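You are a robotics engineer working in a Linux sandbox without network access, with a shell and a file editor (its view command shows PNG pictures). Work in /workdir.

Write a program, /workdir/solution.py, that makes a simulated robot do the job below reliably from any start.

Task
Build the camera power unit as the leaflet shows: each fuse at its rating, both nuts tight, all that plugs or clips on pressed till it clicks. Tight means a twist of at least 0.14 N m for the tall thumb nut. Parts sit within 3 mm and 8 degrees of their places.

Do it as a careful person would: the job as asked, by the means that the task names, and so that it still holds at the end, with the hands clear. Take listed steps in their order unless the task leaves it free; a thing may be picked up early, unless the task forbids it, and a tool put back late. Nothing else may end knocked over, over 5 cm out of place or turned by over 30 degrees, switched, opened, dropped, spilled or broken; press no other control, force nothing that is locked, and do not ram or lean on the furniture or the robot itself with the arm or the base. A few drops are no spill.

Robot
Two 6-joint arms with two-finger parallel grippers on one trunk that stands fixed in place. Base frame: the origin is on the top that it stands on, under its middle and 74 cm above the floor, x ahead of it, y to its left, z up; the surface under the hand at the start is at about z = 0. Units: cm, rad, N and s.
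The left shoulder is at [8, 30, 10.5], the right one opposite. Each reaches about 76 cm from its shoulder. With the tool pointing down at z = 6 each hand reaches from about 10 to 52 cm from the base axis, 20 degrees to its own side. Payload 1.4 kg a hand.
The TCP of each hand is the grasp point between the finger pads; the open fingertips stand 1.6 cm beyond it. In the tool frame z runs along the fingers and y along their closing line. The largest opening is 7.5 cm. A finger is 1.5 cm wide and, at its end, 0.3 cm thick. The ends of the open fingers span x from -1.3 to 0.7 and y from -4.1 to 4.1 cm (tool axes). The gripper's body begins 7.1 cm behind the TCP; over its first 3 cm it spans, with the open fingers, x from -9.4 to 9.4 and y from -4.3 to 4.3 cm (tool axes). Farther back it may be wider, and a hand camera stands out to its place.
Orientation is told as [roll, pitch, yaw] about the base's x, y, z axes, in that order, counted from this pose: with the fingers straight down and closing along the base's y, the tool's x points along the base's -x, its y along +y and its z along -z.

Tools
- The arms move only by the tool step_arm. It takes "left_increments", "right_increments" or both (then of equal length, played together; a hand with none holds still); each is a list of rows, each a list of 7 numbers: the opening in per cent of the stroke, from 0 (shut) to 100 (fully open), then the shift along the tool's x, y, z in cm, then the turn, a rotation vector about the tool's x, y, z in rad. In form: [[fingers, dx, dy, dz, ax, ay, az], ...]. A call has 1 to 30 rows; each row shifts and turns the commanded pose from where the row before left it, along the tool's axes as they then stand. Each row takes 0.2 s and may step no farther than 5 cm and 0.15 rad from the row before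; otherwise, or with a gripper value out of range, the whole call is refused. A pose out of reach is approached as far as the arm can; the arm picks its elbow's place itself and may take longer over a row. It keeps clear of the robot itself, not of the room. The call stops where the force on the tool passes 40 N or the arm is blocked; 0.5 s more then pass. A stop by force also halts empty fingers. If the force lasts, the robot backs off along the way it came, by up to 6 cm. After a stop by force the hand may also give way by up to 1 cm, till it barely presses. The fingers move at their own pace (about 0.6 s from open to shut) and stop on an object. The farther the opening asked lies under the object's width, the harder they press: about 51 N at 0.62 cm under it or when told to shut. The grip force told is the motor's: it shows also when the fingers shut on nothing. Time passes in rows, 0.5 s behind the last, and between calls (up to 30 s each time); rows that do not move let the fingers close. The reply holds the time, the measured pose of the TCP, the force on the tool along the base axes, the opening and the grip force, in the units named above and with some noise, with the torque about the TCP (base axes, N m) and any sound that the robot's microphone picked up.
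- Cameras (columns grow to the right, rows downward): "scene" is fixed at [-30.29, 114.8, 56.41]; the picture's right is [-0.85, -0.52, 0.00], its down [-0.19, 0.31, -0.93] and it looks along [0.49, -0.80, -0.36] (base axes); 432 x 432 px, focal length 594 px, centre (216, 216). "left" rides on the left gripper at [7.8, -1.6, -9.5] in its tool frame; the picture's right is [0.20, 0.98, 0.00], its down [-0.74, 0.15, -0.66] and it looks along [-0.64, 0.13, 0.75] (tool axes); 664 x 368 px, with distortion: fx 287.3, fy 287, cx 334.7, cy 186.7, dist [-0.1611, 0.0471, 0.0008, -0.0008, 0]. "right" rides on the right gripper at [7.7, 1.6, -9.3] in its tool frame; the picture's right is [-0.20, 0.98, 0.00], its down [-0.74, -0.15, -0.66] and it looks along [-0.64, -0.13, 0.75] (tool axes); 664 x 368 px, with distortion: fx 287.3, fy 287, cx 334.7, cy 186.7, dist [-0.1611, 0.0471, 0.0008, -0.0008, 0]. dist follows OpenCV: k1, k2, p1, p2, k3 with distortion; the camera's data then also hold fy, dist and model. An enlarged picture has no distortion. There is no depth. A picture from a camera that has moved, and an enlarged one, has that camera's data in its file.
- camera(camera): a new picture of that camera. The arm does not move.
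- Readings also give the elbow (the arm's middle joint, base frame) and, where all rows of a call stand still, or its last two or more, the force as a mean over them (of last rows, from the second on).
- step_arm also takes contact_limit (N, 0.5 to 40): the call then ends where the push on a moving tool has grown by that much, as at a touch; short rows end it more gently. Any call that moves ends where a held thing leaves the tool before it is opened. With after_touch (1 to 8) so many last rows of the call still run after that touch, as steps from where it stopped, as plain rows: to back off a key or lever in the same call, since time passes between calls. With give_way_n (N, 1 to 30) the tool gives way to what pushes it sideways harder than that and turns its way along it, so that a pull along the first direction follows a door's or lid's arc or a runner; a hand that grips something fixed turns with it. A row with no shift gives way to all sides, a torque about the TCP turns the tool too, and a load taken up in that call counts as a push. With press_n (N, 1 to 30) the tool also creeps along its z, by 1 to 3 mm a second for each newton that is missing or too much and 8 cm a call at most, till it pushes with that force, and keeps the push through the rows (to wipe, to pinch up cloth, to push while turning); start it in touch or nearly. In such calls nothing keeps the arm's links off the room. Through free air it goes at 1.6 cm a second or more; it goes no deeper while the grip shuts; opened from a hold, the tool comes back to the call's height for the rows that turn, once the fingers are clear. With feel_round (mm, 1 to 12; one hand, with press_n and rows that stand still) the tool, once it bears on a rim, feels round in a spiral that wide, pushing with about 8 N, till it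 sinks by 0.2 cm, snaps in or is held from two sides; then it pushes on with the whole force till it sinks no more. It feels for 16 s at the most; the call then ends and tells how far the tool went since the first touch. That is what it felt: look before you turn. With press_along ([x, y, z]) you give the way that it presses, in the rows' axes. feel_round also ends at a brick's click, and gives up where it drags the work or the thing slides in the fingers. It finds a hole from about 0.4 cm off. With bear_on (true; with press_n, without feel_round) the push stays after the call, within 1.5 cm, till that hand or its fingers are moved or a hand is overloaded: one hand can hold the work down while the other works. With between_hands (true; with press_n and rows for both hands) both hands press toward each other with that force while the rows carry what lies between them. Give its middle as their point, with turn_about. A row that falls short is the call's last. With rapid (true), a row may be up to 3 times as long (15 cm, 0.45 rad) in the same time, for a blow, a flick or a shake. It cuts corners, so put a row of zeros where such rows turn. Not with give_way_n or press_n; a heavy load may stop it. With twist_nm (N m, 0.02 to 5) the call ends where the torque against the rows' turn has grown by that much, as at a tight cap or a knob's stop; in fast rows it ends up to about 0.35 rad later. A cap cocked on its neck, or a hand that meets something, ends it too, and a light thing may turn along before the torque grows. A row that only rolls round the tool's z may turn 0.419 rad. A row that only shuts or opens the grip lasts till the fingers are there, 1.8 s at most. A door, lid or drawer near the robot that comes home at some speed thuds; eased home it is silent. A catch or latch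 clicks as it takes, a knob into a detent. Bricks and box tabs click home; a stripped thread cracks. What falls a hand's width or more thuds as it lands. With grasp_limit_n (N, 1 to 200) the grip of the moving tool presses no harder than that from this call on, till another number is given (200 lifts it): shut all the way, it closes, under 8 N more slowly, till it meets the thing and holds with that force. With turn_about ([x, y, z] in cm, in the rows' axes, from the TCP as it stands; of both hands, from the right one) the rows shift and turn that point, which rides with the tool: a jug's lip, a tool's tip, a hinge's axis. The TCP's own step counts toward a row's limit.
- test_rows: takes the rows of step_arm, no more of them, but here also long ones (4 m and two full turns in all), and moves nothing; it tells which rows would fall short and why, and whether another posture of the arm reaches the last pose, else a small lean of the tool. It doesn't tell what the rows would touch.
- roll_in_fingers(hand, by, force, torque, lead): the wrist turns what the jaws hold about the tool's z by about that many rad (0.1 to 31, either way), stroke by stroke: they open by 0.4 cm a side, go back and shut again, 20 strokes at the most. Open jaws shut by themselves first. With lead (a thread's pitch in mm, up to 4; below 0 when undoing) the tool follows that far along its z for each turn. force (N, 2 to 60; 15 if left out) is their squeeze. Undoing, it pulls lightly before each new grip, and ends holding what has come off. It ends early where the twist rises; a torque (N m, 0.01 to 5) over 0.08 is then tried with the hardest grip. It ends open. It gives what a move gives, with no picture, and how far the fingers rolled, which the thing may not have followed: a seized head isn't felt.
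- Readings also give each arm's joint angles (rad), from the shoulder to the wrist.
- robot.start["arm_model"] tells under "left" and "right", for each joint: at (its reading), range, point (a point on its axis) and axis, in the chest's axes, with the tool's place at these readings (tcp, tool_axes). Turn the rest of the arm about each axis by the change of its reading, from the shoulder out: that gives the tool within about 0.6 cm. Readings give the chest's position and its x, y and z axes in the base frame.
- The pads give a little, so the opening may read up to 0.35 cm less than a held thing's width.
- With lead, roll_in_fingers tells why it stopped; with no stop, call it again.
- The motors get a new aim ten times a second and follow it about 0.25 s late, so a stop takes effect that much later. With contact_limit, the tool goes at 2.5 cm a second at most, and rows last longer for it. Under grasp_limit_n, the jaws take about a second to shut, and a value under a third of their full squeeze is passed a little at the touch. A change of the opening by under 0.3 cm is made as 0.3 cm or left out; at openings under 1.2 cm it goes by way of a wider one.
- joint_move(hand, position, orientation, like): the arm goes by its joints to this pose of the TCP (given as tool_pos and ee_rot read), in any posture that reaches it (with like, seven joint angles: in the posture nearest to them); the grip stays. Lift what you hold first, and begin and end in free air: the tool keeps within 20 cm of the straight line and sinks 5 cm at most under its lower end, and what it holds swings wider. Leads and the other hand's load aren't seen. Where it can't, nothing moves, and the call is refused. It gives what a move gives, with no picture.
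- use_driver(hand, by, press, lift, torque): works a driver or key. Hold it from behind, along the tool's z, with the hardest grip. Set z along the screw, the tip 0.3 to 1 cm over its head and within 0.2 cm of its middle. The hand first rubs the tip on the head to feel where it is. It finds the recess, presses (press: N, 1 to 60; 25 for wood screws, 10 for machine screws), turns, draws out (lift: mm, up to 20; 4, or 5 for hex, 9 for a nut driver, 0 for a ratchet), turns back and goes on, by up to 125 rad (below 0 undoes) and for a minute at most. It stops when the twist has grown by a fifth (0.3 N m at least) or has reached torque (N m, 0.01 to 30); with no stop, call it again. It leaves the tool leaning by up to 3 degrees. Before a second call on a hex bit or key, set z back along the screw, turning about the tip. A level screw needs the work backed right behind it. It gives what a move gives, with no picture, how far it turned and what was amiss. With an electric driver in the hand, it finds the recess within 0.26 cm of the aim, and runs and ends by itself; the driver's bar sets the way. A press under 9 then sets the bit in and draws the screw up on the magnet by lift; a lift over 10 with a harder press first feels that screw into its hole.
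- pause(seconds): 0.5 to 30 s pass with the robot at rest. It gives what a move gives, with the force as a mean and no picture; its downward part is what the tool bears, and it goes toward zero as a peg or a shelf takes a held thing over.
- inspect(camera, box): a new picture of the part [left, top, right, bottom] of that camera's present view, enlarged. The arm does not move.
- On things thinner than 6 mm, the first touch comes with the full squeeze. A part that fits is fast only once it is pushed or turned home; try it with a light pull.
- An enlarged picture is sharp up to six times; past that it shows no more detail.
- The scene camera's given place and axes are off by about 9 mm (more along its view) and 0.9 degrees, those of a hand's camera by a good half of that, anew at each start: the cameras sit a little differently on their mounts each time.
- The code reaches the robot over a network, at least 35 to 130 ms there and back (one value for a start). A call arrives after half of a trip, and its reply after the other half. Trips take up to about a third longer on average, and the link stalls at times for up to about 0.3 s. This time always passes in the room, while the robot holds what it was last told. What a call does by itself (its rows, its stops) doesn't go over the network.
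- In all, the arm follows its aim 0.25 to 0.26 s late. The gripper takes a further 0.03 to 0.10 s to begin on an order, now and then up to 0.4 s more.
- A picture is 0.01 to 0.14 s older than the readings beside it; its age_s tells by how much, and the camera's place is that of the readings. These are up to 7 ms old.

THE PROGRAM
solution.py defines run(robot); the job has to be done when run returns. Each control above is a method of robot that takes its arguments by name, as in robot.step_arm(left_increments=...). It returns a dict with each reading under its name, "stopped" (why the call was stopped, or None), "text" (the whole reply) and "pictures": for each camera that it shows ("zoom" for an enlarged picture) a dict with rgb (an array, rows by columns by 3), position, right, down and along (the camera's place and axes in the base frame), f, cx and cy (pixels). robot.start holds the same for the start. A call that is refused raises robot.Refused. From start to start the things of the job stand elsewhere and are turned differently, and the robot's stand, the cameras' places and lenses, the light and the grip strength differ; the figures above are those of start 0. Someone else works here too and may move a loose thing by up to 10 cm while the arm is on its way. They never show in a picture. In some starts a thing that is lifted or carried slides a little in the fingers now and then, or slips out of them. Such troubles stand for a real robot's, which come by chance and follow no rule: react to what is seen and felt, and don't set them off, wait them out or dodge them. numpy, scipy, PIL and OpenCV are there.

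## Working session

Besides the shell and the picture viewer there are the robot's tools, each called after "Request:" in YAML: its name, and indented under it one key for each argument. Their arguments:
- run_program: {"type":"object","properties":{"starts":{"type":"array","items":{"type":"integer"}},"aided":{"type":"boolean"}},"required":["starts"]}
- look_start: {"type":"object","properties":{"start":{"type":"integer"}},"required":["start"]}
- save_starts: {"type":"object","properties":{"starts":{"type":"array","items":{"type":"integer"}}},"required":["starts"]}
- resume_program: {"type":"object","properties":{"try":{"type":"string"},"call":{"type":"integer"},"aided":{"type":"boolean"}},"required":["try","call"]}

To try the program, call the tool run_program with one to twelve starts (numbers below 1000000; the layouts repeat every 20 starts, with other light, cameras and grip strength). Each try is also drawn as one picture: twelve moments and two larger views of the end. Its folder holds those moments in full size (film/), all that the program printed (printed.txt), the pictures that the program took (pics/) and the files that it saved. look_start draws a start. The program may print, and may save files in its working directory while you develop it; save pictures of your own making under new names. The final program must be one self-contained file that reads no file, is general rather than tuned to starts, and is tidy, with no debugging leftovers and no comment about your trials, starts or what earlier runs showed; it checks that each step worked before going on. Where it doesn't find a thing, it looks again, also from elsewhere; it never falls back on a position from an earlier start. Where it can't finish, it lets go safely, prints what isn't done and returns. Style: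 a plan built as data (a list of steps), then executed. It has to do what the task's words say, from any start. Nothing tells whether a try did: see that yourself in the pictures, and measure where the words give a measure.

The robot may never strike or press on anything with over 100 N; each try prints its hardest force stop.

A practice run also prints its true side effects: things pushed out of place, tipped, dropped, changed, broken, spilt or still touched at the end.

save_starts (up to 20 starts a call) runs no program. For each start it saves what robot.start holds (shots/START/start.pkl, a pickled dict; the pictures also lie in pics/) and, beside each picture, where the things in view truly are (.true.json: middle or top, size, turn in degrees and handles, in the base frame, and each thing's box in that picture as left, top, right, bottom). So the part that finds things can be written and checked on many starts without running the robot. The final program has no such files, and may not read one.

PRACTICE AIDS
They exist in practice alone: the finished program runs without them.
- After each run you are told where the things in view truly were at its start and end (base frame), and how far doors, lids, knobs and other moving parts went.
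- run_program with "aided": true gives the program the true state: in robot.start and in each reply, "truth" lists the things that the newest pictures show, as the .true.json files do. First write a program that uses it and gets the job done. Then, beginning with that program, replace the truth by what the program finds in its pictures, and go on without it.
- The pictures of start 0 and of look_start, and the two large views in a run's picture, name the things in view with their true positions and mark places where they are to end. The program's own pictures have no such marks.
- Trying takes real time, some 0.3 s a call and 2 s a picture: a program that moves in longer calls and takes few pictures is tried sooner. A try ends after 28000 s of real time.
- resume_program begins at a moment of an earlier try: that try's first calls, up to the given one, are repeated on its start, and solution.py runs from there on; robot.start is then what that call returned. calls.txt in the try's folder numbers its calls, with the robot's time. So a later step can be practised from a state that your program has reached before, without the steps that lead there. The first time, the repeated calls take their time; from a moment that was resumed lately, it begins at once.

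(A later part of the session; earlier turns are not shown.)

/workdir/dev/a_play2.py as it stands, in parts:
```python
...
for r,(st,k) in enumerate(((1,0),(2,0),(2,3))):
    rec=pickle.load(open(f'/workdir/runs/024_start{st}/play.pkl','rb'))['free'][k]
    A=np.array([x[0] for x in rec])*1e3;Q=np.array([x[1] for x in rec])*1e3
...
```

```bash
cd /workdir; cp -r src src_bak8; cat > dev/ed.py <<'E'
def _p(p):
    if not p.endswith(('.py','.md','.sh')): p+='.py'
    return '/workdir/'+(p if '/' in p else 'src/'+p)
def sub(p,*pairs):
    p=_p(p);s=open(p).read()
    for a,b in zip(pairs[::2],pairs[1::2]):
        assert s.count(a)==1,(p,a,s.count(a))
        s=s.replace(a,b)
    open(p,'w').write(s)
def span(p,a,b,new):
    """replace from a up to (not including) b"""
    p=_p(p);s=open(p).read()
    assert s.count(a)==1,(p,a,s.count(a))
    i=s.index(a);j=s.index(b,i+1) if b else len(s)
    open(p,'w').write(s[:i]+new+s[j:])
E
cd dev; python3 e1.py; cd ..; grep -n "ease_to\|\.clicks" src/*.py dev/t_*.py | cut -c1-120; cat src/a_geom.py src/b_solid.py src/c_bench.py src/c_parts.py
```

```text
src/g_scene.py:25:        self.unknown, self.mistaken, self.clicks = 7.0, [], 0
src/g_scene.py:29:        self.clicks += bool(re.search("heard.*(snap|click)", reply["text"]))
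src/j_hands.py:199:        arm, part, kind, clicks = hold.arm, hold.part, hold.part.kind, self.scene.clicks
src/j_hands.py:209:        part.seated, part.pressed = for_good and kind.fastening == "click" and self.scene.clicks > cl
src/j_hands.py:304:        clicks, unloaded, most, point = self.scene.clicks, arm.drift, arm.strength(), apply(tool, arm
src/j_hands.py:313:            if self.scene.clicks == clicks:
src/j_hands.py:317:            if self.scene.clicks > clicks or norm(off[:2]) > 0.45 or off[2] < -0.5:
src/j_hands.py:320:        arm.follow([arm.aim_for(shift(Z * (self.scene.clicks == clicks) * max(off[2], 0)) @ tool, 1.0
src/j_hands.py:324:        hold, kind, clicks, pushes = arm.load, arm.load.part.kind, self.scene.clicks, 0
src/j_hands.py:333:                if self.scene.clicks > clicks:
src/j_hands.py:401:        tool, clicks = tools[costs[arm].argmin()], self.scene.clicks
src/j_hands.py:409:        note("pressed home", self.scene.clicks > clicks, step_between(seat, found.at))
src/j_hands.py:410:        if self.scene.clicks == clicks and (found.support < 0.25 or not self.scene.same(part.kind, fo
dev/t_glide.py:23:                        arm.ease_to(at(.75),.06,1);arm.ease_to(at(.4),.06,2);arm.ease_to(at(.25),.06,2
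dev/t_play.py:18:            arm.slide(shift(2.5*Z)@tool);arm.anchor(arm.look());arm.slide(shift(0.9*Z)@tool);arm.ease_t
import collections
import contextlib
import functools
import itertools
import math
import re

import cv2
import numpy as np
from scipy.spatial import ConvexHull
from scipy.spatial.transform import Rotation

# ======================================================================== poses
# A pose is a 4 x 4 matrix; lengths are in cm.

EYE = np.eye(4)
X, Y, Z = np.eye(3)
TOOL_DOWN = np.diag([-1.0, 1.0, -1.0])
GOLDEN = math.pi * (3 - math.sqrt(5))
RANDOM = np.random.default_rng(1)


def pose(turn=None, at=(0, 0, 0)):
    m = np.eye(4)
    if turn is not None:
        m[:3, :3] = turn
    m[:3, 3] = at
    return m


def shift(*at):
    return pose(None, at if len(at) == 3 else at[0])


def rot(vector):
    return cv2.Rodrigues(np.asarray(vector, float))[0]


def rotvec(turn):
    v = np.array([turn[2, 1] - turn[1, 2], turn[0, 2] - turn[2, 0], turn[1, 0] - turn[0, 1]]) / 2
    sine, cosine = math.sqrt(v @ v), (turn[0, 0] + turn[1, 1] + turn[2, 2] - 1) / 2
    if cosine < -0.9:
        return Rotation.from_matrix(turn[:3, :3]).as_rotvec()
    return v if sine < 1e-9 else v * (math.atan2(sine, cosine) / sine)


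def spin(vector):
    return pose(rot(vector))


def inv(m):
    return pose(m[:3, :3].T, -m[:3, :3].T @ m[:3, 3])


def apply(m, points):
    return np.asarray(points, float) @ m[:3, :3].T + m[:3, 3]


def unit(v):
    v = np.asarray(v, float)
    return v / np.maximum(np.linalg.norm(v, axis=-1, keepdims=True), 1e-12)


def norm(v):
    return float(np.linalg.norm(v))


def nudged(m, step):
    """The pose m, shifted and turned along its own axes."""
    return m @ pose(rot(step[3:]), step[:3])


def step_between(a, b):
    d = inv(a) @ b
    return np.r_[d[:3, 3], rotvec(d)]


def tool_turn(roll, pitch, yaw):
    return rot(Z * yaw) @ rot(Y * pitch) @ rot(X * roll) @ TOOL_DOWN


def turn_onto(a, b):
    """The least turn that brings the direction a onto b."""
    axis = np.cross(a, b)
    if norm(axis) < 1e-9:
        return np.eye(3) if a @ b > 0 else rot(unit(np.cross(a, [0.8, 0.6, 0.01])) * math.pi)
    return rot(unit(axis) * math.atan2(norm(axis), a @ b))


def angle(a, b):
    return math.acos(np.clip(unit(a) @ unit(b), -1, 1))


def adjoint(m):
    """Turns a small step along the axes of the pose m into one along the axes that m is given in."""
    a = np.zeros((6, 6))
    a[:3, :3] = a[3:, 3:] = m[:3, :3]
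    a[:3, 3:] = np.cross(m[:3, 3], m[:3, :3].T).T
    return a


def poses(turns, places):
    m = np.zeros((*np.shape(places)[:-1], 4, 4))
    m[..., :3, :3], m[..., :3, 3], m[..., 3, 3] = turns, places, 1
    return m


def carried(many, points):
    """The points as each of many poses places them."""
    return points @ np.swapaxes(many[..., :3, :3], -1, -2) + many[..., None, :3, 3]


def small_steps(m):
    """Shift and turn of poses that are close to the identity."""
    turn = [m[..., 2, 1] - m[..., 1, 2], m[..., 0, 2] - m[..., 2, 0], m[..., 1, 0] - m[..., 0, 1]]
    return np.concatenate([m[..., :3, 3], np.stack(turn, -1) / 2], -1)


def between(a, b, count):
    """Poses on the straight way from a to b, without a."""
    step = step_between(a, b)
    return np.array([nudged(a, step * (i + 1) / count) for i in range(count)])


def spiral(count):
    """Directions spread evenly over the sphere."""
    z, bearing = 1 - (2 * np.arange(count) + 1) / count, GOLDEN * np.arange(count)
    return np.c_[np.sqrt(1 - z * z) * np.cos(bearing), np.sqrt(1 - z * z) * np.sin(bearing), z]
# ======================================================================== solids
# Things are modelled as unions of coloured convex pieces.


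class Piece:
    """A convex solid: its corners, the planes of its faces and its edges."""

    def __init__(self, corners, colour, solid=True, rounding=0.0):
        self.corners, self.colour = np.asarray(corners, float), np.array(colour, float)
        self.solid, self.rounding = solid, rounding
        hull = ConvexHull(self.corners)
        planes, face = [], []
        for equation in hull.equations:
            same = [i for i, p in enumerate(planes) if np.abs(p - equation).max() < 1e-5]
            face.append(same[0] if same else len(planes))
            if not same:
                planes.append(equation)
        self.planes = np.array(planes)
        self.edges = [(*np.delete(hull.simplices[i], k), face[i], face[j])
                      for i, around in enumerate(hull.neighbors) for k, j in enumerate(around)
                      if i < j and face[i] != face[j]]
        self.low, self.high = self.corners.min(0), self.corners.max(0)


class Body:
    def __init__(self, pieces):
        self.pieces = pieces
        self.corners = np.vstack([p.corners for p in pieces if p.solid])
        self.low, self.high = self.corners.min(0), self.corners.max(0)
        self.middle, self.radius = (self.low + self.high) / 2, norm(self.high - self.low) / 2
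        self.centres = np.array([(p.low + p.high) / 2 for p in pieces])
        self.radii = np.array([norm(p.high - p.low) / 2 for p in pieces])
        self.ends = np.array([(p.corners[a], p.corners[b]) for p in pieces for a, b, _, _ in p.edges])
        self.sides = np.array([(p.planes[f], p.planes[g]) for p in pieces for _, _, f, g in p.edges])
        self.owner = np.array([i for i, p in enumerate(pieces) for _ in p.edges])
        self.bend = (self.sides[:, 0, :3] * self.sides[:, 1, :3]).sum(1)
        self.rounding = np.array([p.rounding for p in pieces])[self.owner] * (self.bend < 0.85)

    def cast(self, origin, rays):
        """For unit rays from one origin: distance, normal and colour of the first hit."""
        reach, normal, colour = np.full(len(rays), np.inf), np.zeros((len(rays), 3)), np.zeros((len(rays), 3))
        to = self.centres - origin
        cone = np.sqrt(np.maximum((to * to).sum(1) - self.radii ** 2, 0))
        near = (to @ rays.T > cone[:, None]) | (cone == 0)[:, None]
        for i in np.flatnonzero(near.any(1)):
            piece, idx = self.pieces[i], np.flatnonzero(near[i])
            slope = piece.planes[:, :3] @ rays[idx].T
            slope[slope == 0] = 1e-12
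            t = -(piece.planes[:, :3] @ origin + piece.planes[:, 3])[:, None] / slope
            entering = np.where(slope < 0, t, -np.inf)
            enter, leave = entering.max(0), np.where(slope > 0, t, np.inf).min(0)
            hit = (enter < leave) & (enter > 0) & (enter < reach[idx])
            idx = idx[hit]
            reach[idx], colour[idx] = enter[hit], piece.colour
            normal[idx] = piece.planes[entering[:, hit].argmax(0), :3]
        return reach, normal, colour

    def clearance(self, points, limit=3.0):
        """Roughly how far each point is from the body; below 0 inside it."""
        gap = np.full(len(points), limit)
        low, high = points.min(0, initial=99) - limit, points.max(0, initial=-99) + limit
        for piece in self.pieces:
            if piece.solid and (piece.high > low).all() and (piece.low < high).all():
                gap = np.minimum(gap, (piece.planes[:, :3] @ points.T + piece.planes[:, 3:]).max(0))
        return gap

    def outline(self, pace):
        """Points along all edges, about pace apart."""
        solid = self.ends[[self.pieces[i].solid for i in self.owner]]
        points = np.vstack([np.linspace(a, b, int(norm(b - a) / pace) + 2) for a, b in solid])
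        order = np.argsort(-np.linalg.norm(points - self.middle, axis=1))
        return points[order][np.unique(np.rint(points[order] / pace * 1.5), axis=0, return_index=True)[1]]


def cast(scene, origin, rays):
    """Ray casting in a list of (body, pose); also tells which of them each ray hits."""
    reach, which = np.full(len(rays), np.inf), np.full(len(rays), -1)
    normal, colour = np.zeros((len(rays), 3)), np.zeros((len(rays), 3))
    for i, (body, at) in enumerate(scene):
        r, n, c = body.cast(apply(inv(at), origin), rays @ at[:3, :3])
        hit = r < reach
        reach[hit], normal[hit], colour[hit], which[hit] = r[hit], n[hit] @ at[:3, :3].T, c[hit], i
    return reach, normal, colour, which


def rect(dx, dy, x=0.0, y=0.0):
    return np.array([(-1, -1), (1, -1), (1, 1), (-1, 1)]) * (dx / 2, dy / 2) + (x, y)


def ring(radius, x=0.0, y=0.0, n=20):
    a = (np.arange(n) + 0.5) * 2 * math.pi / n
    return np.c_[np.cos(a), np.sin(a)] * radius * 2 / (1 + math.cos(math.pi / n)) + (x, y)


def loft(colour, *levels, rounding=0.0):
    """The convex solid through outlines, each given with its height."""
    return Piece(np.vstack([np.c_[outline, np.full(len(outline), z)] for outline, z in levels]), colour, True, rounding)


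def prism(colour, outline, z0, z1, rounding=0.0):
    return loft(colour, (outline, z0), (outline, z1), rounding=rounding)


def patch(colour, outline, axis, level):
    """A printed mark on a face; the outline is in the two other axes."""
    return Piece(np.vstack([np.insert(outline, axis, level + d, 1) for d in (-0.004, 0.004)]), colour, False)


def walls(colour, outer, inner, z0, z1, lead=0.0):
    """A tube between two outlines with as many corners, its mouth bevelled by lead."""
    pieces, middle = [], inner.mean(0)
    for i in range(len(outer)):
        side = [i - 1, i]
        if len(inner) == 4:
            mouth = inner + lead * np.sign(inner - middle)
        else:
            mouth = inner + lead * unit(inner - middle)
        levels = [(np.vstack([outer[side], inner[side]]), z0), (inner[side], z1 - lead),
                  (np.vstack([outer[side], mouth[side]]), z1)]
        pieces.append(loft(colour, *levels))
    return pieces


class Relief:
    """Heights over the bench, also widened by several margins, to test points for collisions."""

    CELL, CORNER, SHAPE = 0.1, np.array([-55.0, -70.0]), (1000, 1400)
    MARGINS = np.array([0, 0.1, 0.2, 0.3, 0.5, 0.8, 1.2, 1.8, 4.5])

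    def __init__(self, scene, below=None):
        self.heights = np.zeros((len(self.MARGINS), *self.SHAPE), np.float16) if below is None else below.heights.copy()
        for body, at in scene:
            self.add(body, at)

    def cells(self, points):
        return np.clip((points[..., :2] - self.CORNER) / self.CELL + 0.5, 0, np.array(self.SHAPE) - 1).astype(int)

    def add(self, body, at):
        corners = apply(at, body.corners)
        low, high = self.cells(corners.min(0) - self.MARGINS[-1]), self.cells(corners.max(0) + self.MARGINS[-1]) + 1
        top = np.zeros(high - low, np.float32)
        for piece in (p for p in body.pieces if p.solid):
            corners = apply(at, piece.corners)
            a, b = self.cells(corners.min(0)), self.cells(corners.max(0)) + 1
            x, y = (self.CORNER[k] + self.CELL * np.arange(a[k], b[k]) for k in (0, 1))
            upper, lower = np.full(b - a, corners[:, 2].max()), np.full(b - a, -np.inf)
            for nx, ny, nz, d in piece.planes @ inv(at):
                z = (0.4 * self.CELL * math.hypot(nx, ny) - d - nx * x[:, None] - ny * y) / (nz or 1e-9)
                upper, lower = (np.minimum(upper, z), lower) if nz >= 0 else (upper, np.maximum(lower, z))
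            window = top[a[0] - low[0]:b[0] - low[0], a[1] - low[1]:b[1] - low[1]]
            np.maximum(window, np.where(upper >= lower, upper, 0), out=window)
        grown = 0
        for heights, margin in zip(self.heights, self.MARGINS):
            while grown < round(margin / self.CELL):
                top = cv2.dilate(top, cv2.getStructuringElement((cv2.MORPH_CROSS, cv2.MORPH_RECT)[grown % 2], (3, 3)))
                grown += 1
            window = heights[low[0]:high[0], low[1]:high[1]]
            window[:] = np.maximum(window, top)

    def height(self, points, level=0):
        cells = self.cells(points)
        return self.heights[level, cells[..., 0], cells[..., 1]].astype(np.float32)

    def clear(self, points, level):
        """Whether all points along the last axis keep the margin of their level; downward, half of it does."""
        return (points[..., 2] - self.height(points, level) >= self.MARGINS[level] / 2).all(-1)

    def in_sight(self, eyes, points):
        way = unit(eyes - points)[..., None, :] * np.geomspace(0.6, 14, 14)[:, None]
        return self.clear(points[..., None, :] + way, 0)
# ======================================================================== the bench
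# Everything is given in the frame of the chassis: under its middle, on the table, x away from the robot.

BLACK, DARK, STEEL, WHITE = (80, 80, 85), (85, 85, 90), (225, 225, 228), (245, 245, 245)
GREEN, PCB_GREEN, BOARD_BLUE, WOOD = (82, 192, 104), (57, 115, 77), (88, 118, 160), (185, 150, 117)
TABLE_GREY, SHIRT = (215, 215, 215), (200, 105, 60)
BOARD_TOP, FLOOR_TOP, PCB_TOP, WALL_TOP = 0.9, 1.5, 2.1, 3.3
FUSE_X, TERMINAL_X, ROW_Y = -2.0, -5.8, (10.2, 6.8, 3.4, 0.0)
STUDS, STUD_TOP = ((5.8, 10.8), (5.8, 0.6)), 2.7
HOLDER_Y = (18.5, 23.0, 27.5, 32.0)


def socket(colour, x, y, outer, inner, z0, z1, lead=0.09):
    return walls(colour, rect(*outer, x, y), rect(*inner, x, y), z0, z1, lead)


def stud(x, y, radius, z0, z1):
    foot, tip = ring(radius, x, y, 12), ring(radius - 0.08, x, y, 12)
    return loft((200, 200, 205), (foot, z0), (foot, z1 - 0.12), (tip, z1))


def chassis_pieces():
    pieces = [prism(STEEL, outline, BOARD_TOP, WALL_TOP - 0.01, 0.06) for side in (1, -1)
              for outline in (rect(0.395, 25.99, side * 8.3), rect(16.99, 0.395, 0, side * 12.8))]
    pieces += [prism(STEEL, rect(16.2, 25.2), BOARD_TOP, FLOOR_TOP),
               prism(PCB_GREEN, rect(8.39, 17.61, -3.795, 3.3), FLOOR_TOP, PCB_TOP + 0.01)]
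    for y in ROW_Y:
        pieces += socket(BLACK, FUSE_X, y, (0.807, 2.147), (0.2, 1.545), PCB_TOP, 3.293)
        pieces += socket(GREEN, TERMINAL_X, y, (1.267, 1.989), (0.86, 1.58), PCB_TOP, 3.0)
    pieces += socket(BLACK, -5.5, -3.8, (2.884, 2.286), (2.28, 1.68), PCB_TOP, 2.897)
    pieces += socket(BLACK, 5.0, -4.0, (1.485, 2.483), (0.88, 1.88), FLOOR_TOP, 2.393)
    pieces += socket(BLACK, 0.0, -9.4, (10.633, 5.232), (9.86, 4.46), FLOOR_TOP, 2.495)
    pieces += walls(WHITE, ring(0.806, -1.4, -3.8, 14), ring(0.434, -1.4, -3.8, 14), PCB_TOP, 2.895, 0.09)
    return pieces + [stud(x, y, 0.247, FLOOR_TOP, STUD_TOP) for x, y in STUDS]


def board_pieces():
    """The job board under the chassis, with the holders for the parts."""
    pieces = [prism(WOOD, rect(26.97, 71.98, 2.5), 0, BOARD_TOP, 0.1),
              prism(BOARD_BLUE, rect(26.18, 71.19, 2.5), 0.8, BOARD_TOP + 0.02)]
    holders = [(x, y, size, top) for y in HOLDER_Y
               for x, size, top in ((-0.5, (1.246, 2.593), 1.635), (-6.5, (1.909, 2.626), 1.793))]
    holders += [(-1, -18.5, (3.338, 2.728), 1.585), (-1, -25, (1.925, 1.925), 1.695), (-1, -31.5, (1.922, 2.921), 1.695)]
    for x, y, size, top in holders:
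        pieces += socket(BLACK, x, y, size, np.subtract(size, 1.01), BOARD_TOP, top, 0.001)
    return pieces + [stud(x, 17, 0.215, BOARD_TOP, 2.1) for x in (6.5, 12.5)]


CHASSIS, BENCH = Body(chassis_pieces()), Body(chassis_pieces() + board_pieces())
TABLE = Body([prism(TABLE_GREY, rect(75, 110, -8, 0), -3, 0)])
TRUNK = Body([prism(DARK, ring(7, n=12), 0, 60)] + [piece for y in (30, -30) for piece in (
    prism(DARK, rect(9, 22.5, 5.8, y), 0, 1), prism(DARK, ring(5.2, 6, y, 8), 0, 14))])
SHIRT_FOOT = np.array([(-13, -4), (-12, -7), (-6.5, -11), (-0.5, -12), (9.5, -11.5), (12.5, 7), (-1.5, 12), (-10.5, 6)])
SCENERY = Body([loft(WHITE, (rect(17, 43, 26.5, 0), 0), (rect(6, 43, 30, 0), 27)), prism(WHITE, rect(8, 130, 34), 0, 30),
                loft(SHIRT, *((size * SHIRT_FOOT + (9.5, 51), z) for size, z in ((0.9, 0), (0.85, 6), (0.7, 14.3))))])


# ======================================================================== the hand
# In the tool frame; gap is the distance between the pads.


# height, back, front, inner face, outer face at the back and at the front
FINGER = ((1.6, -0.53, 0.7, 0.04, 0.33, 0.33), (-1.16, -2.5, 0.9, 0.04, 0.3, 0.69), (-4.5, -4.9, 1.0, 0.26, 0.6, 2.0),
          (-5.6, -9.6, 1.0, 0.3, 2.6, 2.5), (-6.9, -9.6, 1.0, 0.3, 2.6, 2.6))
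FINGERTIP = np.array([0.08, 0, 1.6])
PALM = [prism(DARK, rect(10.2, 8.6, -4.3), -9.2, -6.6), prism(DARK, ring(2.9, -4.4, 0, 8), -19.5, -9.2),
        prism(DARK, rect(2.2, 4, -8), -11.6, -9.2)]
CAMERA_MOUNT = [loft(DARK, (rect(0.8, 6, 8.4), -12.6), (rect(3.4, 6, 8.4), -10.8), (rect(0.8, 6, 8.4), -9.1)),
                prism(DARK, rect(9, 3, 3), -12.6, -10.6)]


def finger_pieces(gap, sections=FINGER):
    def level(side, z, back, front, inner, outer_back, outer_front):
        return np.c_[[front, back, back, front], side * (gap / 2 + np.array([inner, inner, outer_back, outer_front]))], z

    return [loft(DARK, level(side, *a), level(side, *b)) for side in (1, -1) for a, b in zip(sections, sections[1:])]


@functools.lru_cache(None)
def hand(gap, with_camera=True):
    return Body(finger_pieces(gap) + PALM + (CAMERA_MOUNT if with_camera else []))


PALM_POINTS = Body(PALM + CAMERA_MOUNT).outline(1.5)
FINGER_POINTS = np.vstack([Body(finger_pieces(2.0, FINGER[:2])).outline(0.45), Body(finger_pieces(2.0, FINGER[1:])).outline(1.0)])
HAND_LEVELS = np.r_[np.digitize(-FINGER_POINTS[:, 2], [-0.3, 1.3, 3]) + 1, np.full(len(PALM_POINTS), 5)]


def hand_points(gap):
    return np.vstack([FINGER_POINTS + np.sign(FINGER_POINTS[:, 1:2]) * Y * (gap / 2 - 1), PALM_POINTS])
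# ======================================================================== the parts
# Each is given as it stands in the unit: x away from the robot, z up from the face that it rests on there.

BRASS, YELLOW, LEMON, BLUE, RED = (170, 130, 40), (240, 200, 47), (250, 235, 90), (75, 128, 228), (215, 68, 66)
ORANGE, PURPLE, GREY, INK, ZINC = (250, 152, 75), (146, 88, 215), (168, 172, 180), (66, 66, 70), (200, 200, 205)
TILTS = np.array([rot(Z * yaw) @ turn_onto(up, Z) for up in spiral(100) for yaw in np.arange(24) * math.pi / 12])


class Kind:
    """A kind of part.

    grips: boxes (x, y, z from, z to) with the axes that the fingers may close along;
    rests, perches: its directions that point up when it lies steadily, or just lies;
    turns: how often it repeats in a turn about its z;
    holders: where it can be stood on the job board; entry: how far it sinks from first touch to its seat;
    rest: how much of that takes a firm push;
    telltale: the side whose marks tell it from its twin, the pose with the same outline;
    paint: the colour to look out for, if it is not that of its first piece.
    """

    def __init__(self, pieces, grips, rests, perches=(), turns=1, holders=(), entry=0.0, rest=0.0, squeeze=200,
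                 fastening="click", telltale=None, paint=None):
        self.body, self.entry, self.rest, self.squeeze, self.fastening = Body(pieces), entry, rest, squeeze, fastening
        self.grips = [(np.array([-x / 2, -y / 2, z0]), np.array([x / 2, y / 2, z1]), axis)
                      for (x, y, z0, z1), axes in grips for axis in axes]
        self.rests, self.steady = np.array([turn_onto(unit(up), Z) for up in (*rests, *perches)]), len(rests)
        self.alike = np.array([spin(Z * 2 * math.pi * k / turns) for k in range(turns)])
        self.holders = [shift(at) @ spin(Z * yaw) for at in holders for yaw in (0, math.pi)[:1 + (turns == 1)]]
        self.points, self.telltale, self.paint = self.body.outline(0.4), telltale, np.array(paint or pieces[0].colour, float)
        self.twin = spin(Z * math.pi) if turns == 1 else shift(Z * self.body.high[2]) @ spin(Y * math.pi)
        self.ups = (self.alike[:, None, :3, :3] @ self.rests[:, 2, :, None]).reshape(-1, 3)

    def lean(self, at):
        """By how much poses lean from the nearest way in which the part lies on flat ground."""
        return np.arccos(np.minimum((at[..., 2, :3] @ self.ups.T).max(-1), 1))


def plug(colour, dx, dy, key, length):
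    def outline(x, y, cut):
        return np.array([(x, y), (x, -y), (cut - x, -y), (-x, cut - y), (-x, y - cut), (cut - x, y)])

    full, tip = outline(dx / 2, dy / 2, key), outline(dx / 2 - 0.087, dy / 2 - 0.087, key - 0.05)
    return loft(colour, (full, 0), (full, 0.12 - length), (tip, -length))


def fuse(colour):
    blades = [loft(STEEL, (rect(0.14, 0.53, 0, y), 0), (rect(0.14, 0.53, 0, y), -0.56), (rect(0.04, 0.46, 0, y), -0.68))
              for y in (0.47, -0.47)]
    return Kind([prism(colour, rect(0.5, 1.84), 0, 1.04, 0.06), prism(colour, rect(0.555, 1.9), 1.04, 1.24, 0.05), *blades],
                [((0.52, 1.87, 0, 1.24), (0, 1)), ((0.3, 1.4, -0.68, 1.24), (2,))], (X, -X), (-Z, Y, -Y), 2,
                [(-0.5, y, 1.635) for y in HOLDER_Y], 0.68)


FUSES = {2: fuse(GREY), 3: fuse(PURPLE), 5: fuse(ORANGE), 10: fuse(RED)}
MODULE = Kind([prism(ZINC, rect(5.09, 7.88), 0, 2.8, 0.08), patch(LEMON, rect(1.607, 6.78, -1.264), 2, 2.8),
               *(piece for side in (1, -1) for piece in (prism(ZINC, rect(1.77, 2.02, 1.22, side * 4.95), 0, 0.2),
                                                         patch(INK, ring(0.305, 1.2, side * 5.1, 12), 2, 0.2)))],
              [((5.09, 3, 0.4, 2.8), (0,))], (Z,), entry=STUD_TOP - FLOOR_TOP, fastening=None, telltale=Z, paint=LEMON)
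NUT = Kind([prism(BRASS, ring(1.118, n=24), 2.78, 3.9, 0.06), prism(BRASS, ring(0.582), 0, 2.78, 0.04),
            patch(INK, ring(0.33, n=12), 2, 0)],
           [((2.2, 0.3, 2.75, 3.9), (0,))], ((1, 0, 0.193),), (Z, -Z), 24, [(x, 17, BOARD_TOP) for x in (6.5, 12.5)], 1.15,
           fastening="thread")
RELAY = Kind([prism(BLUE, rect(2.744, 2.075), 0.5, 3.41, 0.08), prism(INK, rect(2.8, 2.143), 0, 0.5, 0.04),
              plug(INK, 2.22, 1.625, 0.415, 0.6), patch(ORANGE, rect(0.504, 1.218, -0.914), 2, 3.41)],
             [((2.75, 2.08, 0.6, 3.41), (0, 1))], (X, -X, Y, -Y, -Z), (Z,), 1, [(-1, -18.5, 1.585)], 0.6, telltale=Z)
BUZZER = Kind([prism(INK, ring(1.05, n=24), 0, 1.304, 0.1), patch(GREY, ring(0.205, n=12), 2, 1.304),
               loft(ZINC, (ring(0.397), 0), (ring(0.397), -0.64), (ring(0.318), -0.725))],
              [((2.1, 0.3, 0, 1.3), (0,))], (-Z,), (X, Z), 24, [(-1, -25, 1.695)], 0.72)
TAMPER = Kind([prism(RED, rect(1.193, 2.8), 0, 1.5, 0.08), prism(STEEL, rect(0.408, 2.2, 0, -0.206), 1.5, 1.613),
               plug(INK, 0.818, 1.829, 0.328, 0.708)],
              [((1.193, 2.8, 0, 1.5), (0, 1))], (X, -X), (Y, -Y, Z), 1, [(-1, -31.5, 1.695)], 0.7, telltale=Z)
GUARD = Kind([prism(YELLOW, rect(1.47, 13), 2.57, 2.87, 0.05), *walls(YELLOW, rect(1.47, 13), rect(0.95, 12.45), 0, 2.57, 0.001),
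              patch((90, 72, 15), rect(0.95, 12.45), 2, 0)],
             [((1.47, 12, 0, 2.87), (0, 2))], (X, -X, Z), (-Z,), 2, entry=2.43, squeeze=40, telltale=-Z)
TERMINAL = Kind([prism(GREEN, rect(1.24, 1.64), 0, 1.5, 0.07), plug(GREEN, 0.793, 1.504, 0.311, 0.796),
                 *(patch(INK, rect(0.495, 0.336, 0.084, y), 2, 1.5) for y in (-0.502, 0, 0.502)),
                 *(patch(INK, ring(0.17, y, 0.65, 8), 0, -0.62) for y in (-0.502, 0, 0.502))],
                [((1.24, 1.64, 0, 1.5), (0, 1))], (X, -X, Y, -Y), (Z, -Z), 1, [(-6.5, y, 1.793) for y in HOLDER_Y], 0.8,
                telltale=-X)
BATTERY = Kind([prism(BLACK, rect(9.7, 4.265), 0, 5.173, 0.1),
                *(patch(colour, rect(0.884, 0.884, 3.9, y), 2, 5.173) for colour, y in ((RED, 1.24), (ZINC, -1.24))),
                *(patch(colour, rect(8.09, z1 - z0, 0, (z0 + z1) / 2), 1, y) for y in (2.133, -2.133)
                  for colour, z0, z1 in ((WHITE, 0.871, 3.587), ((60, 95, 200), 3.587, 4.455)))],
               [((3, 4.265, 2, 5.173), (1,))], (Z,), (Y, -Y), entry=1.0, fastening=None, telltale=Z)
CLIP = Kind([prism(WHITE, rect(2.36, 5.1), 0, 0.424, 0.08),
             *(loft(WHITE, (rect(2.4, 0.36, 0, side * 2.385), 0), (rect(2.4, 0.36, 0, side * 2.385), -4.08),
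                    (rect(2.4, 0.235, 0, side * 2.447), -4.3)) for side in (1, -1))],
            [((2.4, 5.13, -1.8, 0.424), (1,))], (X, -X), (Y, -Y, Z, -Z), 2, entry=4.3, squeeze=40)
```

```bash
cd /workdir; cat src/e_arm.py src/f_move.py
```

```text
# ======================================================================== the arms

SHOULDER, UPPER_ARM, FOREARM, FOREARM_BEND, WRIST, HAND, HAND_OFFSET = 2.0, 26.4, 25.224, 0.2402, 7.4, 16.62, 4.4
STROKE = 7.5


class Trouble(Exception):
    """A step did not go as it should."""


def forward(q):
    """Tool poses for joint angles, from the middle of the shoulder; also a point and the axis of each joint."""
    swing, lift, bend, nod, wag, roll = np.moveaxis(q, -1, 0)[..., None]
    out, side = np.cos(swing) * X + np.sin(swing) * Y, np.cos(swing) * Y - np.sin(swing) * X

    def link(pitch):
        return out * np.sin(pitch) + Z * np.cos(pitch)

    elbow = SHOULDER * out + UPPER_ARM * link(lift)
    wrist = elbow + FOREARM * link(lift + bend - FOREARM_BEND)
    ahead, back = link(lift + bend + nod), link(lift + bend + nod + math.pi / 2)
    hub = wrist + WRIST * ahead
    z, across = ahead * np.cos(wag) + side * np.sin(wag), side * np.cos(wag) - ahead * np.sin(wag)
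    x, y = back * np.cos(roll) + across * np.sin(roll), across * np.cos(roll) - back * np.sin(roll)
    tools = poses(np.stack([x, y, z], -1), hub + HAND * z + HAND_OFFSET * x)
    points = np.stack([0 * out, SHOULDER * out, elbow, wrist, hub, hub], -2)
    return tools, points, np.stack([0 * out + Z, side, side, side, -back, z], -2)


def backward(tools):
    """Joint angles for tool poses; an arm that is too short for one is stretched out straight."""
    x, z = tools[..., :3, 0], tools[..., :3, 2]
    hub = tools[..., :3, 3] - HAND * z - HAND_OFFSET * x
    swing = np.arctan2(hub[..., 1:2], hub[..., :1])
    out, side = np.cos(swing) * X + np.sin(swing) * Y, np.cos(swing) * Y - np.sin(swing) * X

    def dot(a, b):
        return (a * b).sum(-1, keepdims=True)

    wag, pitch = np.arcsin(np.clip(dot(z, side), -1, 1)), np.arctan2(dot(z, out), z[..., 2:]) % (2 * math.pi)
    ahead, back = out * np.sin(pitch) + Z * np.cos(pitch), out * np.cos(pitch) - Z * np.sin(pitch)
    u, v = dot(hub - WRIST * ahead, out) - SHOULDER, (hub - WRIST * ahead)[..., 2:]
    cosine = (u * u + v * v - UPPER_ARM ** 2 - FOREARM ** 2) / (2 * UPPER_ARM * FOREARM)
    knee = np.arccos(np.clip(cosine, -1, 1))
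    lift = np.arctan2(u, v) - np.arctan2(FOREARM * np.sin(knee), UPPER_ARM + FOREARM * np.cos(knee))
    bend = knee + FOREARM_BEND
    roll = np.arctan2(dot(x, side * np.cos(wag) - ahead * np.sin(wag)), dot(x, back))
    return np.concatenate([swing, lift, bend, pitch - lift - bend, wag, roll], -1)


def camera_pose(picture):
    u, _, v = np.linalg.svd(np.c_[picture["right"], picture["down"], picture["along"]])
    return pose(u @ v, picture["position"])


class Linkage:
    """Where an arm's camera and fingers truly are for its readings, learnt from sightings of the bench."""

    # foot (6), zeros of the joints (6), their sag (6), camera mount (6)
    DOUBT = np.r_[5, 5, 0.4, 0.012, 0.012, 0.1, 0.001, [0.05] * 5, 0.001, [0.02] * 5, [0.6] * 3, [0.015] * 3]
    PLAY = np.diag(np.r_[[0.09] * 3, [0.003] * 3] ** 2)

    def __init__(self, foot, mount):
        self.foot, self.given_mount = foot, mount
        self.errors, self.spread = np.zeros(24), np.diag(self.DOUBT ** 2)
        self.sightings, self.seen_mount = [], None

    def wrist_to_camera(self, errors):
        return nudged(self.given_mount, errors[18:])

    @property
    def mount(self):
        """The camera's pose with respect to the fingers."""
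        return self.wrist_to_camera(self.errors) if self.seen_mount is None else self.seen_mount

    @staticmethod
    def misreading(q, errors):
        tools, points, axes = forward(q)
        lever = np.cross(axes, tools[..., None, :3, 3] - points)[..., 2] / -30
        return errors[6:12] + errors[12:18] * lever

    def shape(self, q, errors=None):
        """The true poses of the camera and the places of the joints."""
        errors = self.errors if errors is None else errors
        tools, points, _ = forward(q + self.misreading(q, errors))
        foot = nudged(self.foot, errors[:6])
        return foot @ tools @ self.wrist_to_camera(errors), apply(foot, points)

    def tools(self, q):
        return self.shape(q)[0] @ inv(self.mount)

    def joints(self, tools):
        true = backward(inv(nudged(self.foot, self.errors[:6])) @ tools @ (self.mount @ inv(self.wrist_to_camera(self.errors))))
        return true - self.misreading(true - self.errors[6:12], self.errors)

    def camera_spread(self, q):
        """How unsure the camera's pose is, as a step along the bench's axes."""
        undo = inv(self.shape(q)[0])
        slope = np.array([small_steps(self.shape(q, e)[0] @ undo) for e in self.errors + 1e-4 * np.eye(24)]).T / 1e-4
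        to_bench = adjoint(inv(undo))
        return slope @ self.spread @ slope.T + to_bench @ self.PLAY @ to_bench.T

    def misfits(self, errors):
        q, undo, weight = map(np.array, zip(*self.sightings))
        return (weight @ small_steps(self.shape(q, errors)[0] @ undo)[..., None])[..., 0]

    def learn(self, q, camera, spread):
        weight = np.linalg.cholesky(np.linalg.inv(spread + adjoint(camera) @ self.PLAY @ adjoint(camera).T)).T
        self.sightings.append((q, inv(camera), weight))
        for attempt in range(4):
            misfit = self.misfits(self.errors)
            slope = np.array([self.misfits(e) - misfit for e in self.errors + 1e-5 * np.eye(24)]) / 1e-5
            trust = 1 / np.sqrt(1 + (misfit ** 2).sum(1, keepdims=True) / 30) if attempt > 1 else 1
            slope, misfit = (slope * trust).reshape(24, -1), (misfit * trust).ravel()
            self.spread = np.linalg.inv(slope @ slope.T + np.diag(self.DOUBT ** -2.0))
            self.errors = self.errors - self.spread @ (slope @ misfit + self.errors / self.DOUBT ** 2)
STIFFNESS = np.array([80, 80, 80, 10, 10, 10]) * 100.0  # of the joints, in N cm per rad
MOST_LAG = 11.5  # cm that the tool may trail its aim before the arm counts as blocked
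UPPER_LINK, FORE_LINK, WRIST_LINK = (Body([prism(WHITE, rect(w, w), -3.5, length + 3.5)])
                                     for w, length in ((8, UPPER_ARM), (8, FOREARM), (8, WRIST)))


class Arm:
    """One arm with its hand and camera. Poses are true ones, in the frame of the bench."""

    def __init__(self, robot, scene, side):
        self.robot, self.scene, self.side, self.other = robot, scene, side, None
        start = robot.start
        model = start["arm_model"][side]
        self.foot = shift(np.array(start["chest position"]) + np.array(model["point"][0]) * (1, 1, 0))
        ranges = np.array(model["range"])[[0, 1, 3, 4, 5, 6]] - np.array([0, 0, 0, 0, math.pi / 2, 0])[:, None]
        ranges[0], ranges[2, 0] = (-2.3, 2.3), FOREARM_BEND + 0.2
        self.low, self.high = ranges.T
        self.opening, self.load, self.drift, self.gain = 100.0, None, EYE, 1.0
        self.take(start)
        self.aim, self.lead = forward(self.q)[0], np.zeros(6)
        self.lens = {key: start["pictures"][side][key] for key in ("f", "fy", "cx", "cy", "dist")}
        mount = inv(self.foot @ self.aim) @ camera_pose(start["pictures"][side])
        self.linkage = Linkage(shift(-31, -3, 0) @ self.foot, mount)
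        slopes = np.stack(np.meshgrid(np.arange(-60, 60), np.arange(-30, 30), [40]), -1).reshape(-1, 3) / 40
        past_hand = np.isinf(hand(STROKE, False).cast(mount[:3, 3], unit(slopes) @ mount[:3, :3].T)[0])
        past_hand &= (np.abs(slopes[:, 0]) < 1.28) & (np.abs(slopes[:, 1]) < 0.68)
        self.window = cv2.erode(np.uint8(past_hand).reshape(60, 120), np.ones((7, 7))) > 0
        pixels = start["pictures"][side]["rgb"].reshape(-1, 3) + 1.0
        self.white = np.median(unit(pixels[pixels.min(1) > np.percentile(pixels.min(1), 80)]), 0)

    # ---- state

    def take(self, reply):
        read = pose(tool_turn(*reply[self.side + "_ee_rot"]), reply[self.side + "_tool_pos"])
        self.q, self.gap = backward(inv(self.foot) @ read), reply[self.side + "_finger_gap"]
        self.reply = self.scene.listen(reply)
        if said(reply).strip(" |"):
            note("    said", self.side, said(reply)[:500])
        return reply

    @property
    def tool(self):
        return self.drift @ self.linkage.tools(self.q)

    @property
    def camera(self):
        return self.drift @ self.linkage.shape(self.q)[0]

    @property
    def point(self):
        """The point that matters, in the tool's frame: the foot of the load, or else the fingertips."""
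        return self.load.at[:3, 3] if self.load else FINGERTIP

    @property
    def twist(self):
        """The torque against a clockwise turn about the vertical."""
        return self.reply[self.side + "_ft_torque"][2]

    def hand_solid(self, with_camera=True):
        return hand(round(max(self.gap, 0), 1), with_camera), self.tool

    def solids(self):
        joints = self.linkage.shape(self.q)[1]
        links = [(link, pose(turn_onto(Z, unit(b - a)), a))
                 for link, a, b in zip((UPPER_LINK, FORE_LINK, WRIST_LINK), joints[1:], joints[2:])]
        return [self.hand_solid(), *links, *self.carried()]

    def carried(self):
        return [(self.load.part.body, self.tool @ self.load.at)] if self.load else []

    # ---- where it can be

    def reaches(self, q, margin=0.06):
        return ((q > self.low + margin) & (q < self.high - margin)).all(-1)

    def posture(self, tool, margin=0.03):
        """Joint angles for a tool pose; where a joint's range ends, the tool leans about its point instead."""
        q = self.linkage.joints(tool)
        for _ in range(0 if self.reaches(q, margin) else 4):
            near = self.linkage.tools(np.clip(q, self.low + margin, self.high - margin))
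            q = self.linkage.joints(shift(apply(tool, self.point) - apply(near, self.point)) @ near)
        return np.clip(q, self.low + margin, self.high - margin)

    def link_points(self, joints):
        share = np.linspace(0.2, 1, 5)[:, None]
        return np.concatenate([joints[:, None, 2] * (1 - share) + joints[:, None, 3] * share, joints[:, None, 4]], 1)

    def free(self, q, room=2.0, ease=7, headroom=1.0, gap=None):
        """For many joint angles: whether the arm and its load are clear of everything, by margins up to the level ease."""
        ok, relief = self.reaches(q, 0.02), self.scene.relief()
        cameras, joints = self.linkage.shape(q[ok])
        points, levels = hand_points(self.gap if gap is None else gap), np.maximum(HAND_LEVELS + 2, 6)
        if self.load:
            points = np.vstack([points, apply(self.load.at, self.load.part.kind.points)])
            levels = np.r_[levels, np.full(len(points) - len(levels), 6)]
        points, links = carried(cameras @ inv(self.linkage.mount), points), self.link_points(joints)
        points[..., 2] -= np.broadcast_to(headroom, len(q))[ok, None]
        ease = np.broadcast_to(ease, len(q))[ok]
        clear = relief.clear(points, np.minimum(levels, ease[:, None]))
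        points[..., 2] += np.broadcast_to(headroom, len(q))[ok, None]
        clear &= relief.clear(links, -1) & (points[..., 2].min(1) > self.scene.unknown * (ease > 6))
        ok[ok] = self.apart(clear, points, links, room, np.minimum(ease / 6, 1))
        return ok

    def apart(self, clear, points, links, room, share):
        """Of the postures that are clear, those that also keep away from the other arm."""
        for body, at in self.other.solids():
            for some, margin in ((points[:, ::3], room), (links, room + 4)):
                if clear.any():
                    gap = body.clearance(apply(inv(at), some[clear].reshape(-1, 3)), margin)
                    clear[clear] = gap.reshape(clear.sum(), -1).min(1) >= margin - room * (1 - share[clear])
        return clear

    def stride(self, a, b):
        """Roughly how far the hand goes from one posture to another."""
        return np.linalg.norm((b - a) * (36, 34, 34, 26, 20, 13), axis=-1)

    def route(self, goal, room):
        """Postures that lead to the goal on straight, free lines; the margins shrink toward both ends."""
        def free(q):
            near = np.minimum(self.stride(q, start), self.stride(q, goal)) / squeeze
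            return self.free(q, room, np.digitize(near, (0.5, 1.2, 2, 3, 4.5, 7, 10)), np.clip(near / 4 - 0.5, 0, 2 / squeeze))

        def open_way(a, b):
            q = np.linspace(a, b, int(self.stride(a, b) / 1.2) + 3)
            return free(q[np.minimum(self.stride(q, start), self.stride(q, goal)) > 0.5 * squeeze - 0.5]).all()

        start, squeeze = np.clip(self.q, self.low + 0.03, self.high - 0.03), 1.1
        if open_way(start, goal):
            return [goal]
        for width, scatter, squeeze in ((0.2, 0, 1.1), (0.3, 0.06, 1.1), (0.4, 0.15, 1.1), (0.5, 0.3, 1.1), (0.6, 0.5, 1.1),
                                        (0.2, 0.03, 2), (0.4, 0.15, 2), (0.6, 0.5, 2), (0.3, 0.1, 4), (0.6, 0.5, 4)):
            lift = RANDOM.uniform(0, 1.5 * width, (40, 1, 1)) * (0, -1, 0, 0, 0, 0)
            share = RANDOM.uniform(0, 0.5, (40, 2, 1)) ** 2 * np.array([[2], [-2]]) + [[0], [1]]
            vias = start + (goal - start) * share + lift + RANDOM.normal(0, scatter, (40, 1, 6))
            vias = np.clip(vias, self.low + 0.05, self.high - 0.05)
            vias = vias[free(vias.reshape(-1, 6)).reshape(-1, 2).all(1)]
            for a, b in sorted(vias, key=lambda v: self.stride(start, v[0]) + self.stride(*v) + self.stride(v[1], goal)):
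                if open_way(start, a) and open_way(b, goal) and open_way(a, b):
                    return [a, b, goal]
        raise Trouble(f"no free way for the {self.side} arm")

    # ---- moving

    def follow(self, aims, pace=4.9, **options):
        """Lead the motors' aim along straight lines through these poses, pace cm a row. True if nothing stopped it."""
        chain = [self.aim]
        for aim in aims:
            step = step_between(chain[-1], aim)
            chain += list(between(chain[-1], aim, int(max(norm(step[:3]) / pace, norm(step[3:]) / min(0.08 + pace / 50, 0.148))) + 1))
        rows = [[self.opening, *map(float, step_between(a, b))] for a, b in zip(chain, chain[1:])]
        for first in range(0, len(rows), 30):
            try:
                reply = self.take(self.robot.step_arm(**{self.side + "_increments": rows[first:first + 30]}, **options))
            except self.robot.Refused as refusal:
                self.aim = chain[first]
                raise Trouble(f"a move was refused: {refusal}") from refusal
            if reply["stopped"] or "out of reach" in reply["text"]:
                self.aim = forward(self.q)[0]
                return False
        self.aim = chain[-1]
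        return True

    def travel(self, goal, room=2.0):
        """Go through free air to these joint angles."""
        postures, here = [], backward(self.aim)
        for via in self.route(goal, room):
            fine = forward(np.linspace(here, via, 12))[0]
            most = np.abs(small_steps(np.linalg.inv(fine[:-1]) @ fine[1:])).max(0) * 11
            count = int(max(norm(most[:3]) / 4.2, norm(most[3:]) / 0.135, np.abs(via - here).max() / 0.15)) + 1
            shares = np.r_[np.arange(1, count), count - np.array([0.4, 0.1, 0])] / count
            postures += list(here + (via - here) * shares[:, None])
            here = via
        self.drift = EYE
        if not self.follow(forward(np.array(postures))[0]):
            raise Trouble(f"the {self.side} arm was stopped on its way: {self.reply['stopped']}")
        self.aim = nudged(self.aim, 0.2 * step_between(self.aim, forward(self.q)[0]))
        self.lead = backward(self.aim) - self.q
        self.lead -= np.clip(0.7 * self.lead, -0.005, 0.005)

    def travel_to(self, tool, room=2.0):
        goal = self.posture(tool)
        miss = step_between(tool, self.linkage.tools(goal))
        if norm(miss[:3]) > 1.5 or norm(miss[3:]) > 0.2:
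            raise Trouble(f"the {self.side} arm does not reach there")
        self.travel(goal, room)

    def give(self, q):
        """How far each joint gives for a newton with which the tool's point presses down."""
        read, points, axes = forward(q)
        return np.cross(axes, apply(read, self.point) - points) @ -Z / STIFFNESS

    def strength(self, tool=None):
        """The most force with which the tool's point can press down."""
        q = self.q if tool is None else self.linkage.joints(tool)
        give = self.give(q)
        room = np.clip(np.where(give > 0, self.high - q, q - self.low), 0.02, 0.36)
        lag = norm((forward(q + 1e-3 * give)[0] - forward(q)[0])[:3, 3]) * 1e3
        return min(float((room / (np.abs(give) + 1e-9)).min()), MOST_LAG / lag)

    def aim_for(self, tool, force=0.0):
        """The motors' aim that holds the tool at a pose while its point presses down with a force."""
        q = self.posture(inv(self.drift) @ tool)
        return forward(np.clip(q + self.lead + force * self.give(q), self.low + 0.004, self.high - 0.004))[0]

    def slide(self, *targets, pace=1.5):
        """Move the tool straight through free air, and learn by how much it trails its aim."""
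        moved = self.follow([self.aim_for(target) for target in targets], pace)
        self.lead += np.clip(0.6 * (backward(self.aim) - self.q - self.lead), -0.012, 0.012)
        return moved

    def glide(self, target, way=Z, start=1.2, stop=0.0):
        """Come to a target from one side in small steps, so that the joints' friction stays the same and is made up for."""
        for left in np.linspace(start, stop, round((start - stop) / 0.3) + 1):
            self.slide(shift(left * way) @ target, pace=1.5 if left == start else 0.4)

    def rise(self, by):
        self.slide(shift(by * way_out(self.tool)) @ self.tool)

    def open_to(self, gap, **options):
        self.opening = float(np.clip(gap / STROKE * 100, 0, 100))
        return self.follow([self.aim], **options)

    # ---- looking

    def vantages(self, targets, near, far, count=3000):
        """Free postures that look down on some of the targets; their cameras and which targets each one sees."""
        rise, bearing = np.arcsin(RANDOM.uniform(0.55, 1, count)), RANDOM.uniform(0, 2 * math.pi, count)
        toward = -np.c_[np.cos(rise) * np.cos(bearing), np.cos(rise) * np.sin(bearing), np.sin(rise)]
        ray = unit(np.c_[RANDOM.uniform(-0.45, 0.45, count), RANDOM.uniform(-0.45, -0.15, count), np.ones(count)])

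        def frames(z, hint):
            x = unit(np.cross(hint, z))
            return np.stack([x, np.cross(z, x), z], -1)

        turns = frames(toward, RANDOM.normal(size=(count, 3))) @ frames(ray, Y).transpose(0, 2, 1)
        aimed = targets[RANDOM.integers(len(targets), size=count)]
        cameras = poses(turns, aimed - toward * RANDOM.uniform(near, far, (count, 1)))
        q = self.linkage.joints(cameras @ inv(self.linkage.mount))
        keep = self.reaches(q, 0.1)
        keep[keep] = self.free(q[keep], 3.0)
        return q[keep], cameras[keep], self.sees(cameras[keep], targets)

    def sees(self, cameras, targets):
        local = carried(np.linalg.inv(cameras), targets)
        cells = np.clip(local[..., :2] / np.maximum(local[..., 2:], 1e-3) * 40 + (60, 30), 0, (119, 59)).astype(int)
        seen = self.window[cells[..., 1], cells[..., 0]] & (local[..., 2] < 34)
        camera, target = np.nonzero(seen)
        seen[seen] = self.scene.relief().in_sight(cameras[camera, :3, 3], targets[target] + 0.3 * Z)
        return seen

    def look(self, target=None, radius=None):
        """The whole picture, or an enlarged one of a ball round the target."""
        if target is None:
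            picture = self.scene.listen(self.robot.camera(camera=self.side))["pictures"][self.side]
        else:
            lens = self.lens
            matrix = np.array([[lens["f"], 0, lens["cx"]], [0, lens["fy"], lens["cy"]], [0, 0, 1]])
            local = apply(inv(self.camera), target)
            ball = local + radius * np.vstack([np.eye(3), -np.eye(3)])
            pixels = cv2.projectPoints(ball, np.zeros(3), np.zeros(3), matrix, np.array(lens["dist"], float))[0][:, 0]
            half = np.array([332, 184]) * np.clip(np.ptp(pixels, axis=0).max() / 368, 1 / 6, 1)
            middle = np.clip(pixels.mean(0), half, (664, 368) - half)
            box = [int(x) for x in np.r_[middle - half, middle + half]]
            picture = self.scene.listen(self.robot.inspect(camera=self.side, box=box))["pictures"]["zoom"]
        self.q = backward(inv(self.foot) @ camera_pose(picture) @ inv(self.linkage.given_mount))
        view = View(picture, self.camera, self.gain * self.white.mean() / self.white)
        view.arm, view.q, view.own = self, self.q, [self.hand_solid(False), *self.other.solids()]
        self.expose(view)
        return view

    def expose(self, view):
        """Bring a view to the brightness of the models, and learn the camera's colour cast from what is grey."""
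        pixels = RANDOM.uniform(0, view.size - 1, (500, 2))
        pixels = pixels[view.holds(pixels)]
        _, normal, colour, which = cast([(BENCH, EYE), (TABLE, EYE), (SCENERY, EYE), *self.scene.solids(), *view.own, *self.carried()],
                                        view.eye, view.rays(pixels))
        seen, known = view.colours(pixels) + 1, (which >= 0) & (which < 2) & (normal[:, 2] > 0.9)
        grey = known & (np.ptp(colour, axis=1) < 6) & (colour[:, 0] > 150) & (seen.max(1) < 250)
        if grey.sum() > 40 and view.f < 1.05 * self.lens["f"]:
            tint = np.clip(np.median(seen[grey] / seen[grey].mean(1, keepdims=True), 0) ** 0.5, 0.96, 1.04)
            self.white, view.rgb = self.white * tint, view.rgb / np.float32(tint)
        if known.sum() > 20:
            gain = np.float32(np.percentile(colour[known].sum(1) / seen[known].sum(1), 40))
            self.gain, view.rgb = self.gain * math.sqrt(gain), view.rgb * gain

    def anchor(self, view):
        """Find the bench in a view, and so where its camera truly stands. True if it was found."""
        spread, around = self.linkage.camera_spread(view.q) * 4, [(TABLE, EYE), *self.scene.solids(), *self.carried()]
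        tries = [fit([view], BENCH, EYE, spread * share, around, 500) for share in (1, 0.3)]
        found = max(tries, key=lambda f: f.support)
        note("anchor", self.side, round(found.support, 2), found.count, step_between(view.at, inv(found.at) @ view.at))
        if found.support < 0.27 or found.count < 80:
            return False
        view.moved(inv(found.at))
        self.linkage.learn(view.q, view.at, found.spread)
        self.drift = view.at @ inv(self.linkage.shape(view.q)[0])
        return True

    def anchor_under_load(self, expected):
        """The joints give more than they read while the tool presses: see where it is, starting from an expected pose."""
        self.drift = expected @ inv(self.linkage.tools(self.q))
        view, spread = self.look(), spread_of(EYE, (0.3, 0.3, 0.45), 0.025, apply(expected, self.point))
        around = [(TABLE, EYE), *self.scene.solids(), *self.carried()]
        found = max((fit([view], BENCH, EYE, spread * share, around) for share in (1, 0.1)), key=lambda f: f.support)
        if found.support > 0.25:
            self.drift = inv(found.at) @ self.drift

    def find_fingers(self):
        """See where the camera sits with respect to the fingers. True if they were found."""
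        view = self.look(apply(self.tool, -0.5 * Z), 3.2)
        body, mount = Body(finger_pieces(self.gap, FINGER[:3])), self.linkage.mount
        view.at, view.own = mount, []
        spread = spread_of(EYE, 0.15, 0.015) + adjoint(mount) @ self.linkage.spread[18:, 18:] @ adjoint(mount).T
        found = max((fit([view], body, EYE, spread) for _ in range(4)), key=lambda f: f.support)
        note("fingers", self.side, round(found.support, 2), step_between(EYE, found.at))
        if found.support > 0.3:
            self.linkage.seen_mount = inv(found.at) @ mount
        return found.support > 0.3
```

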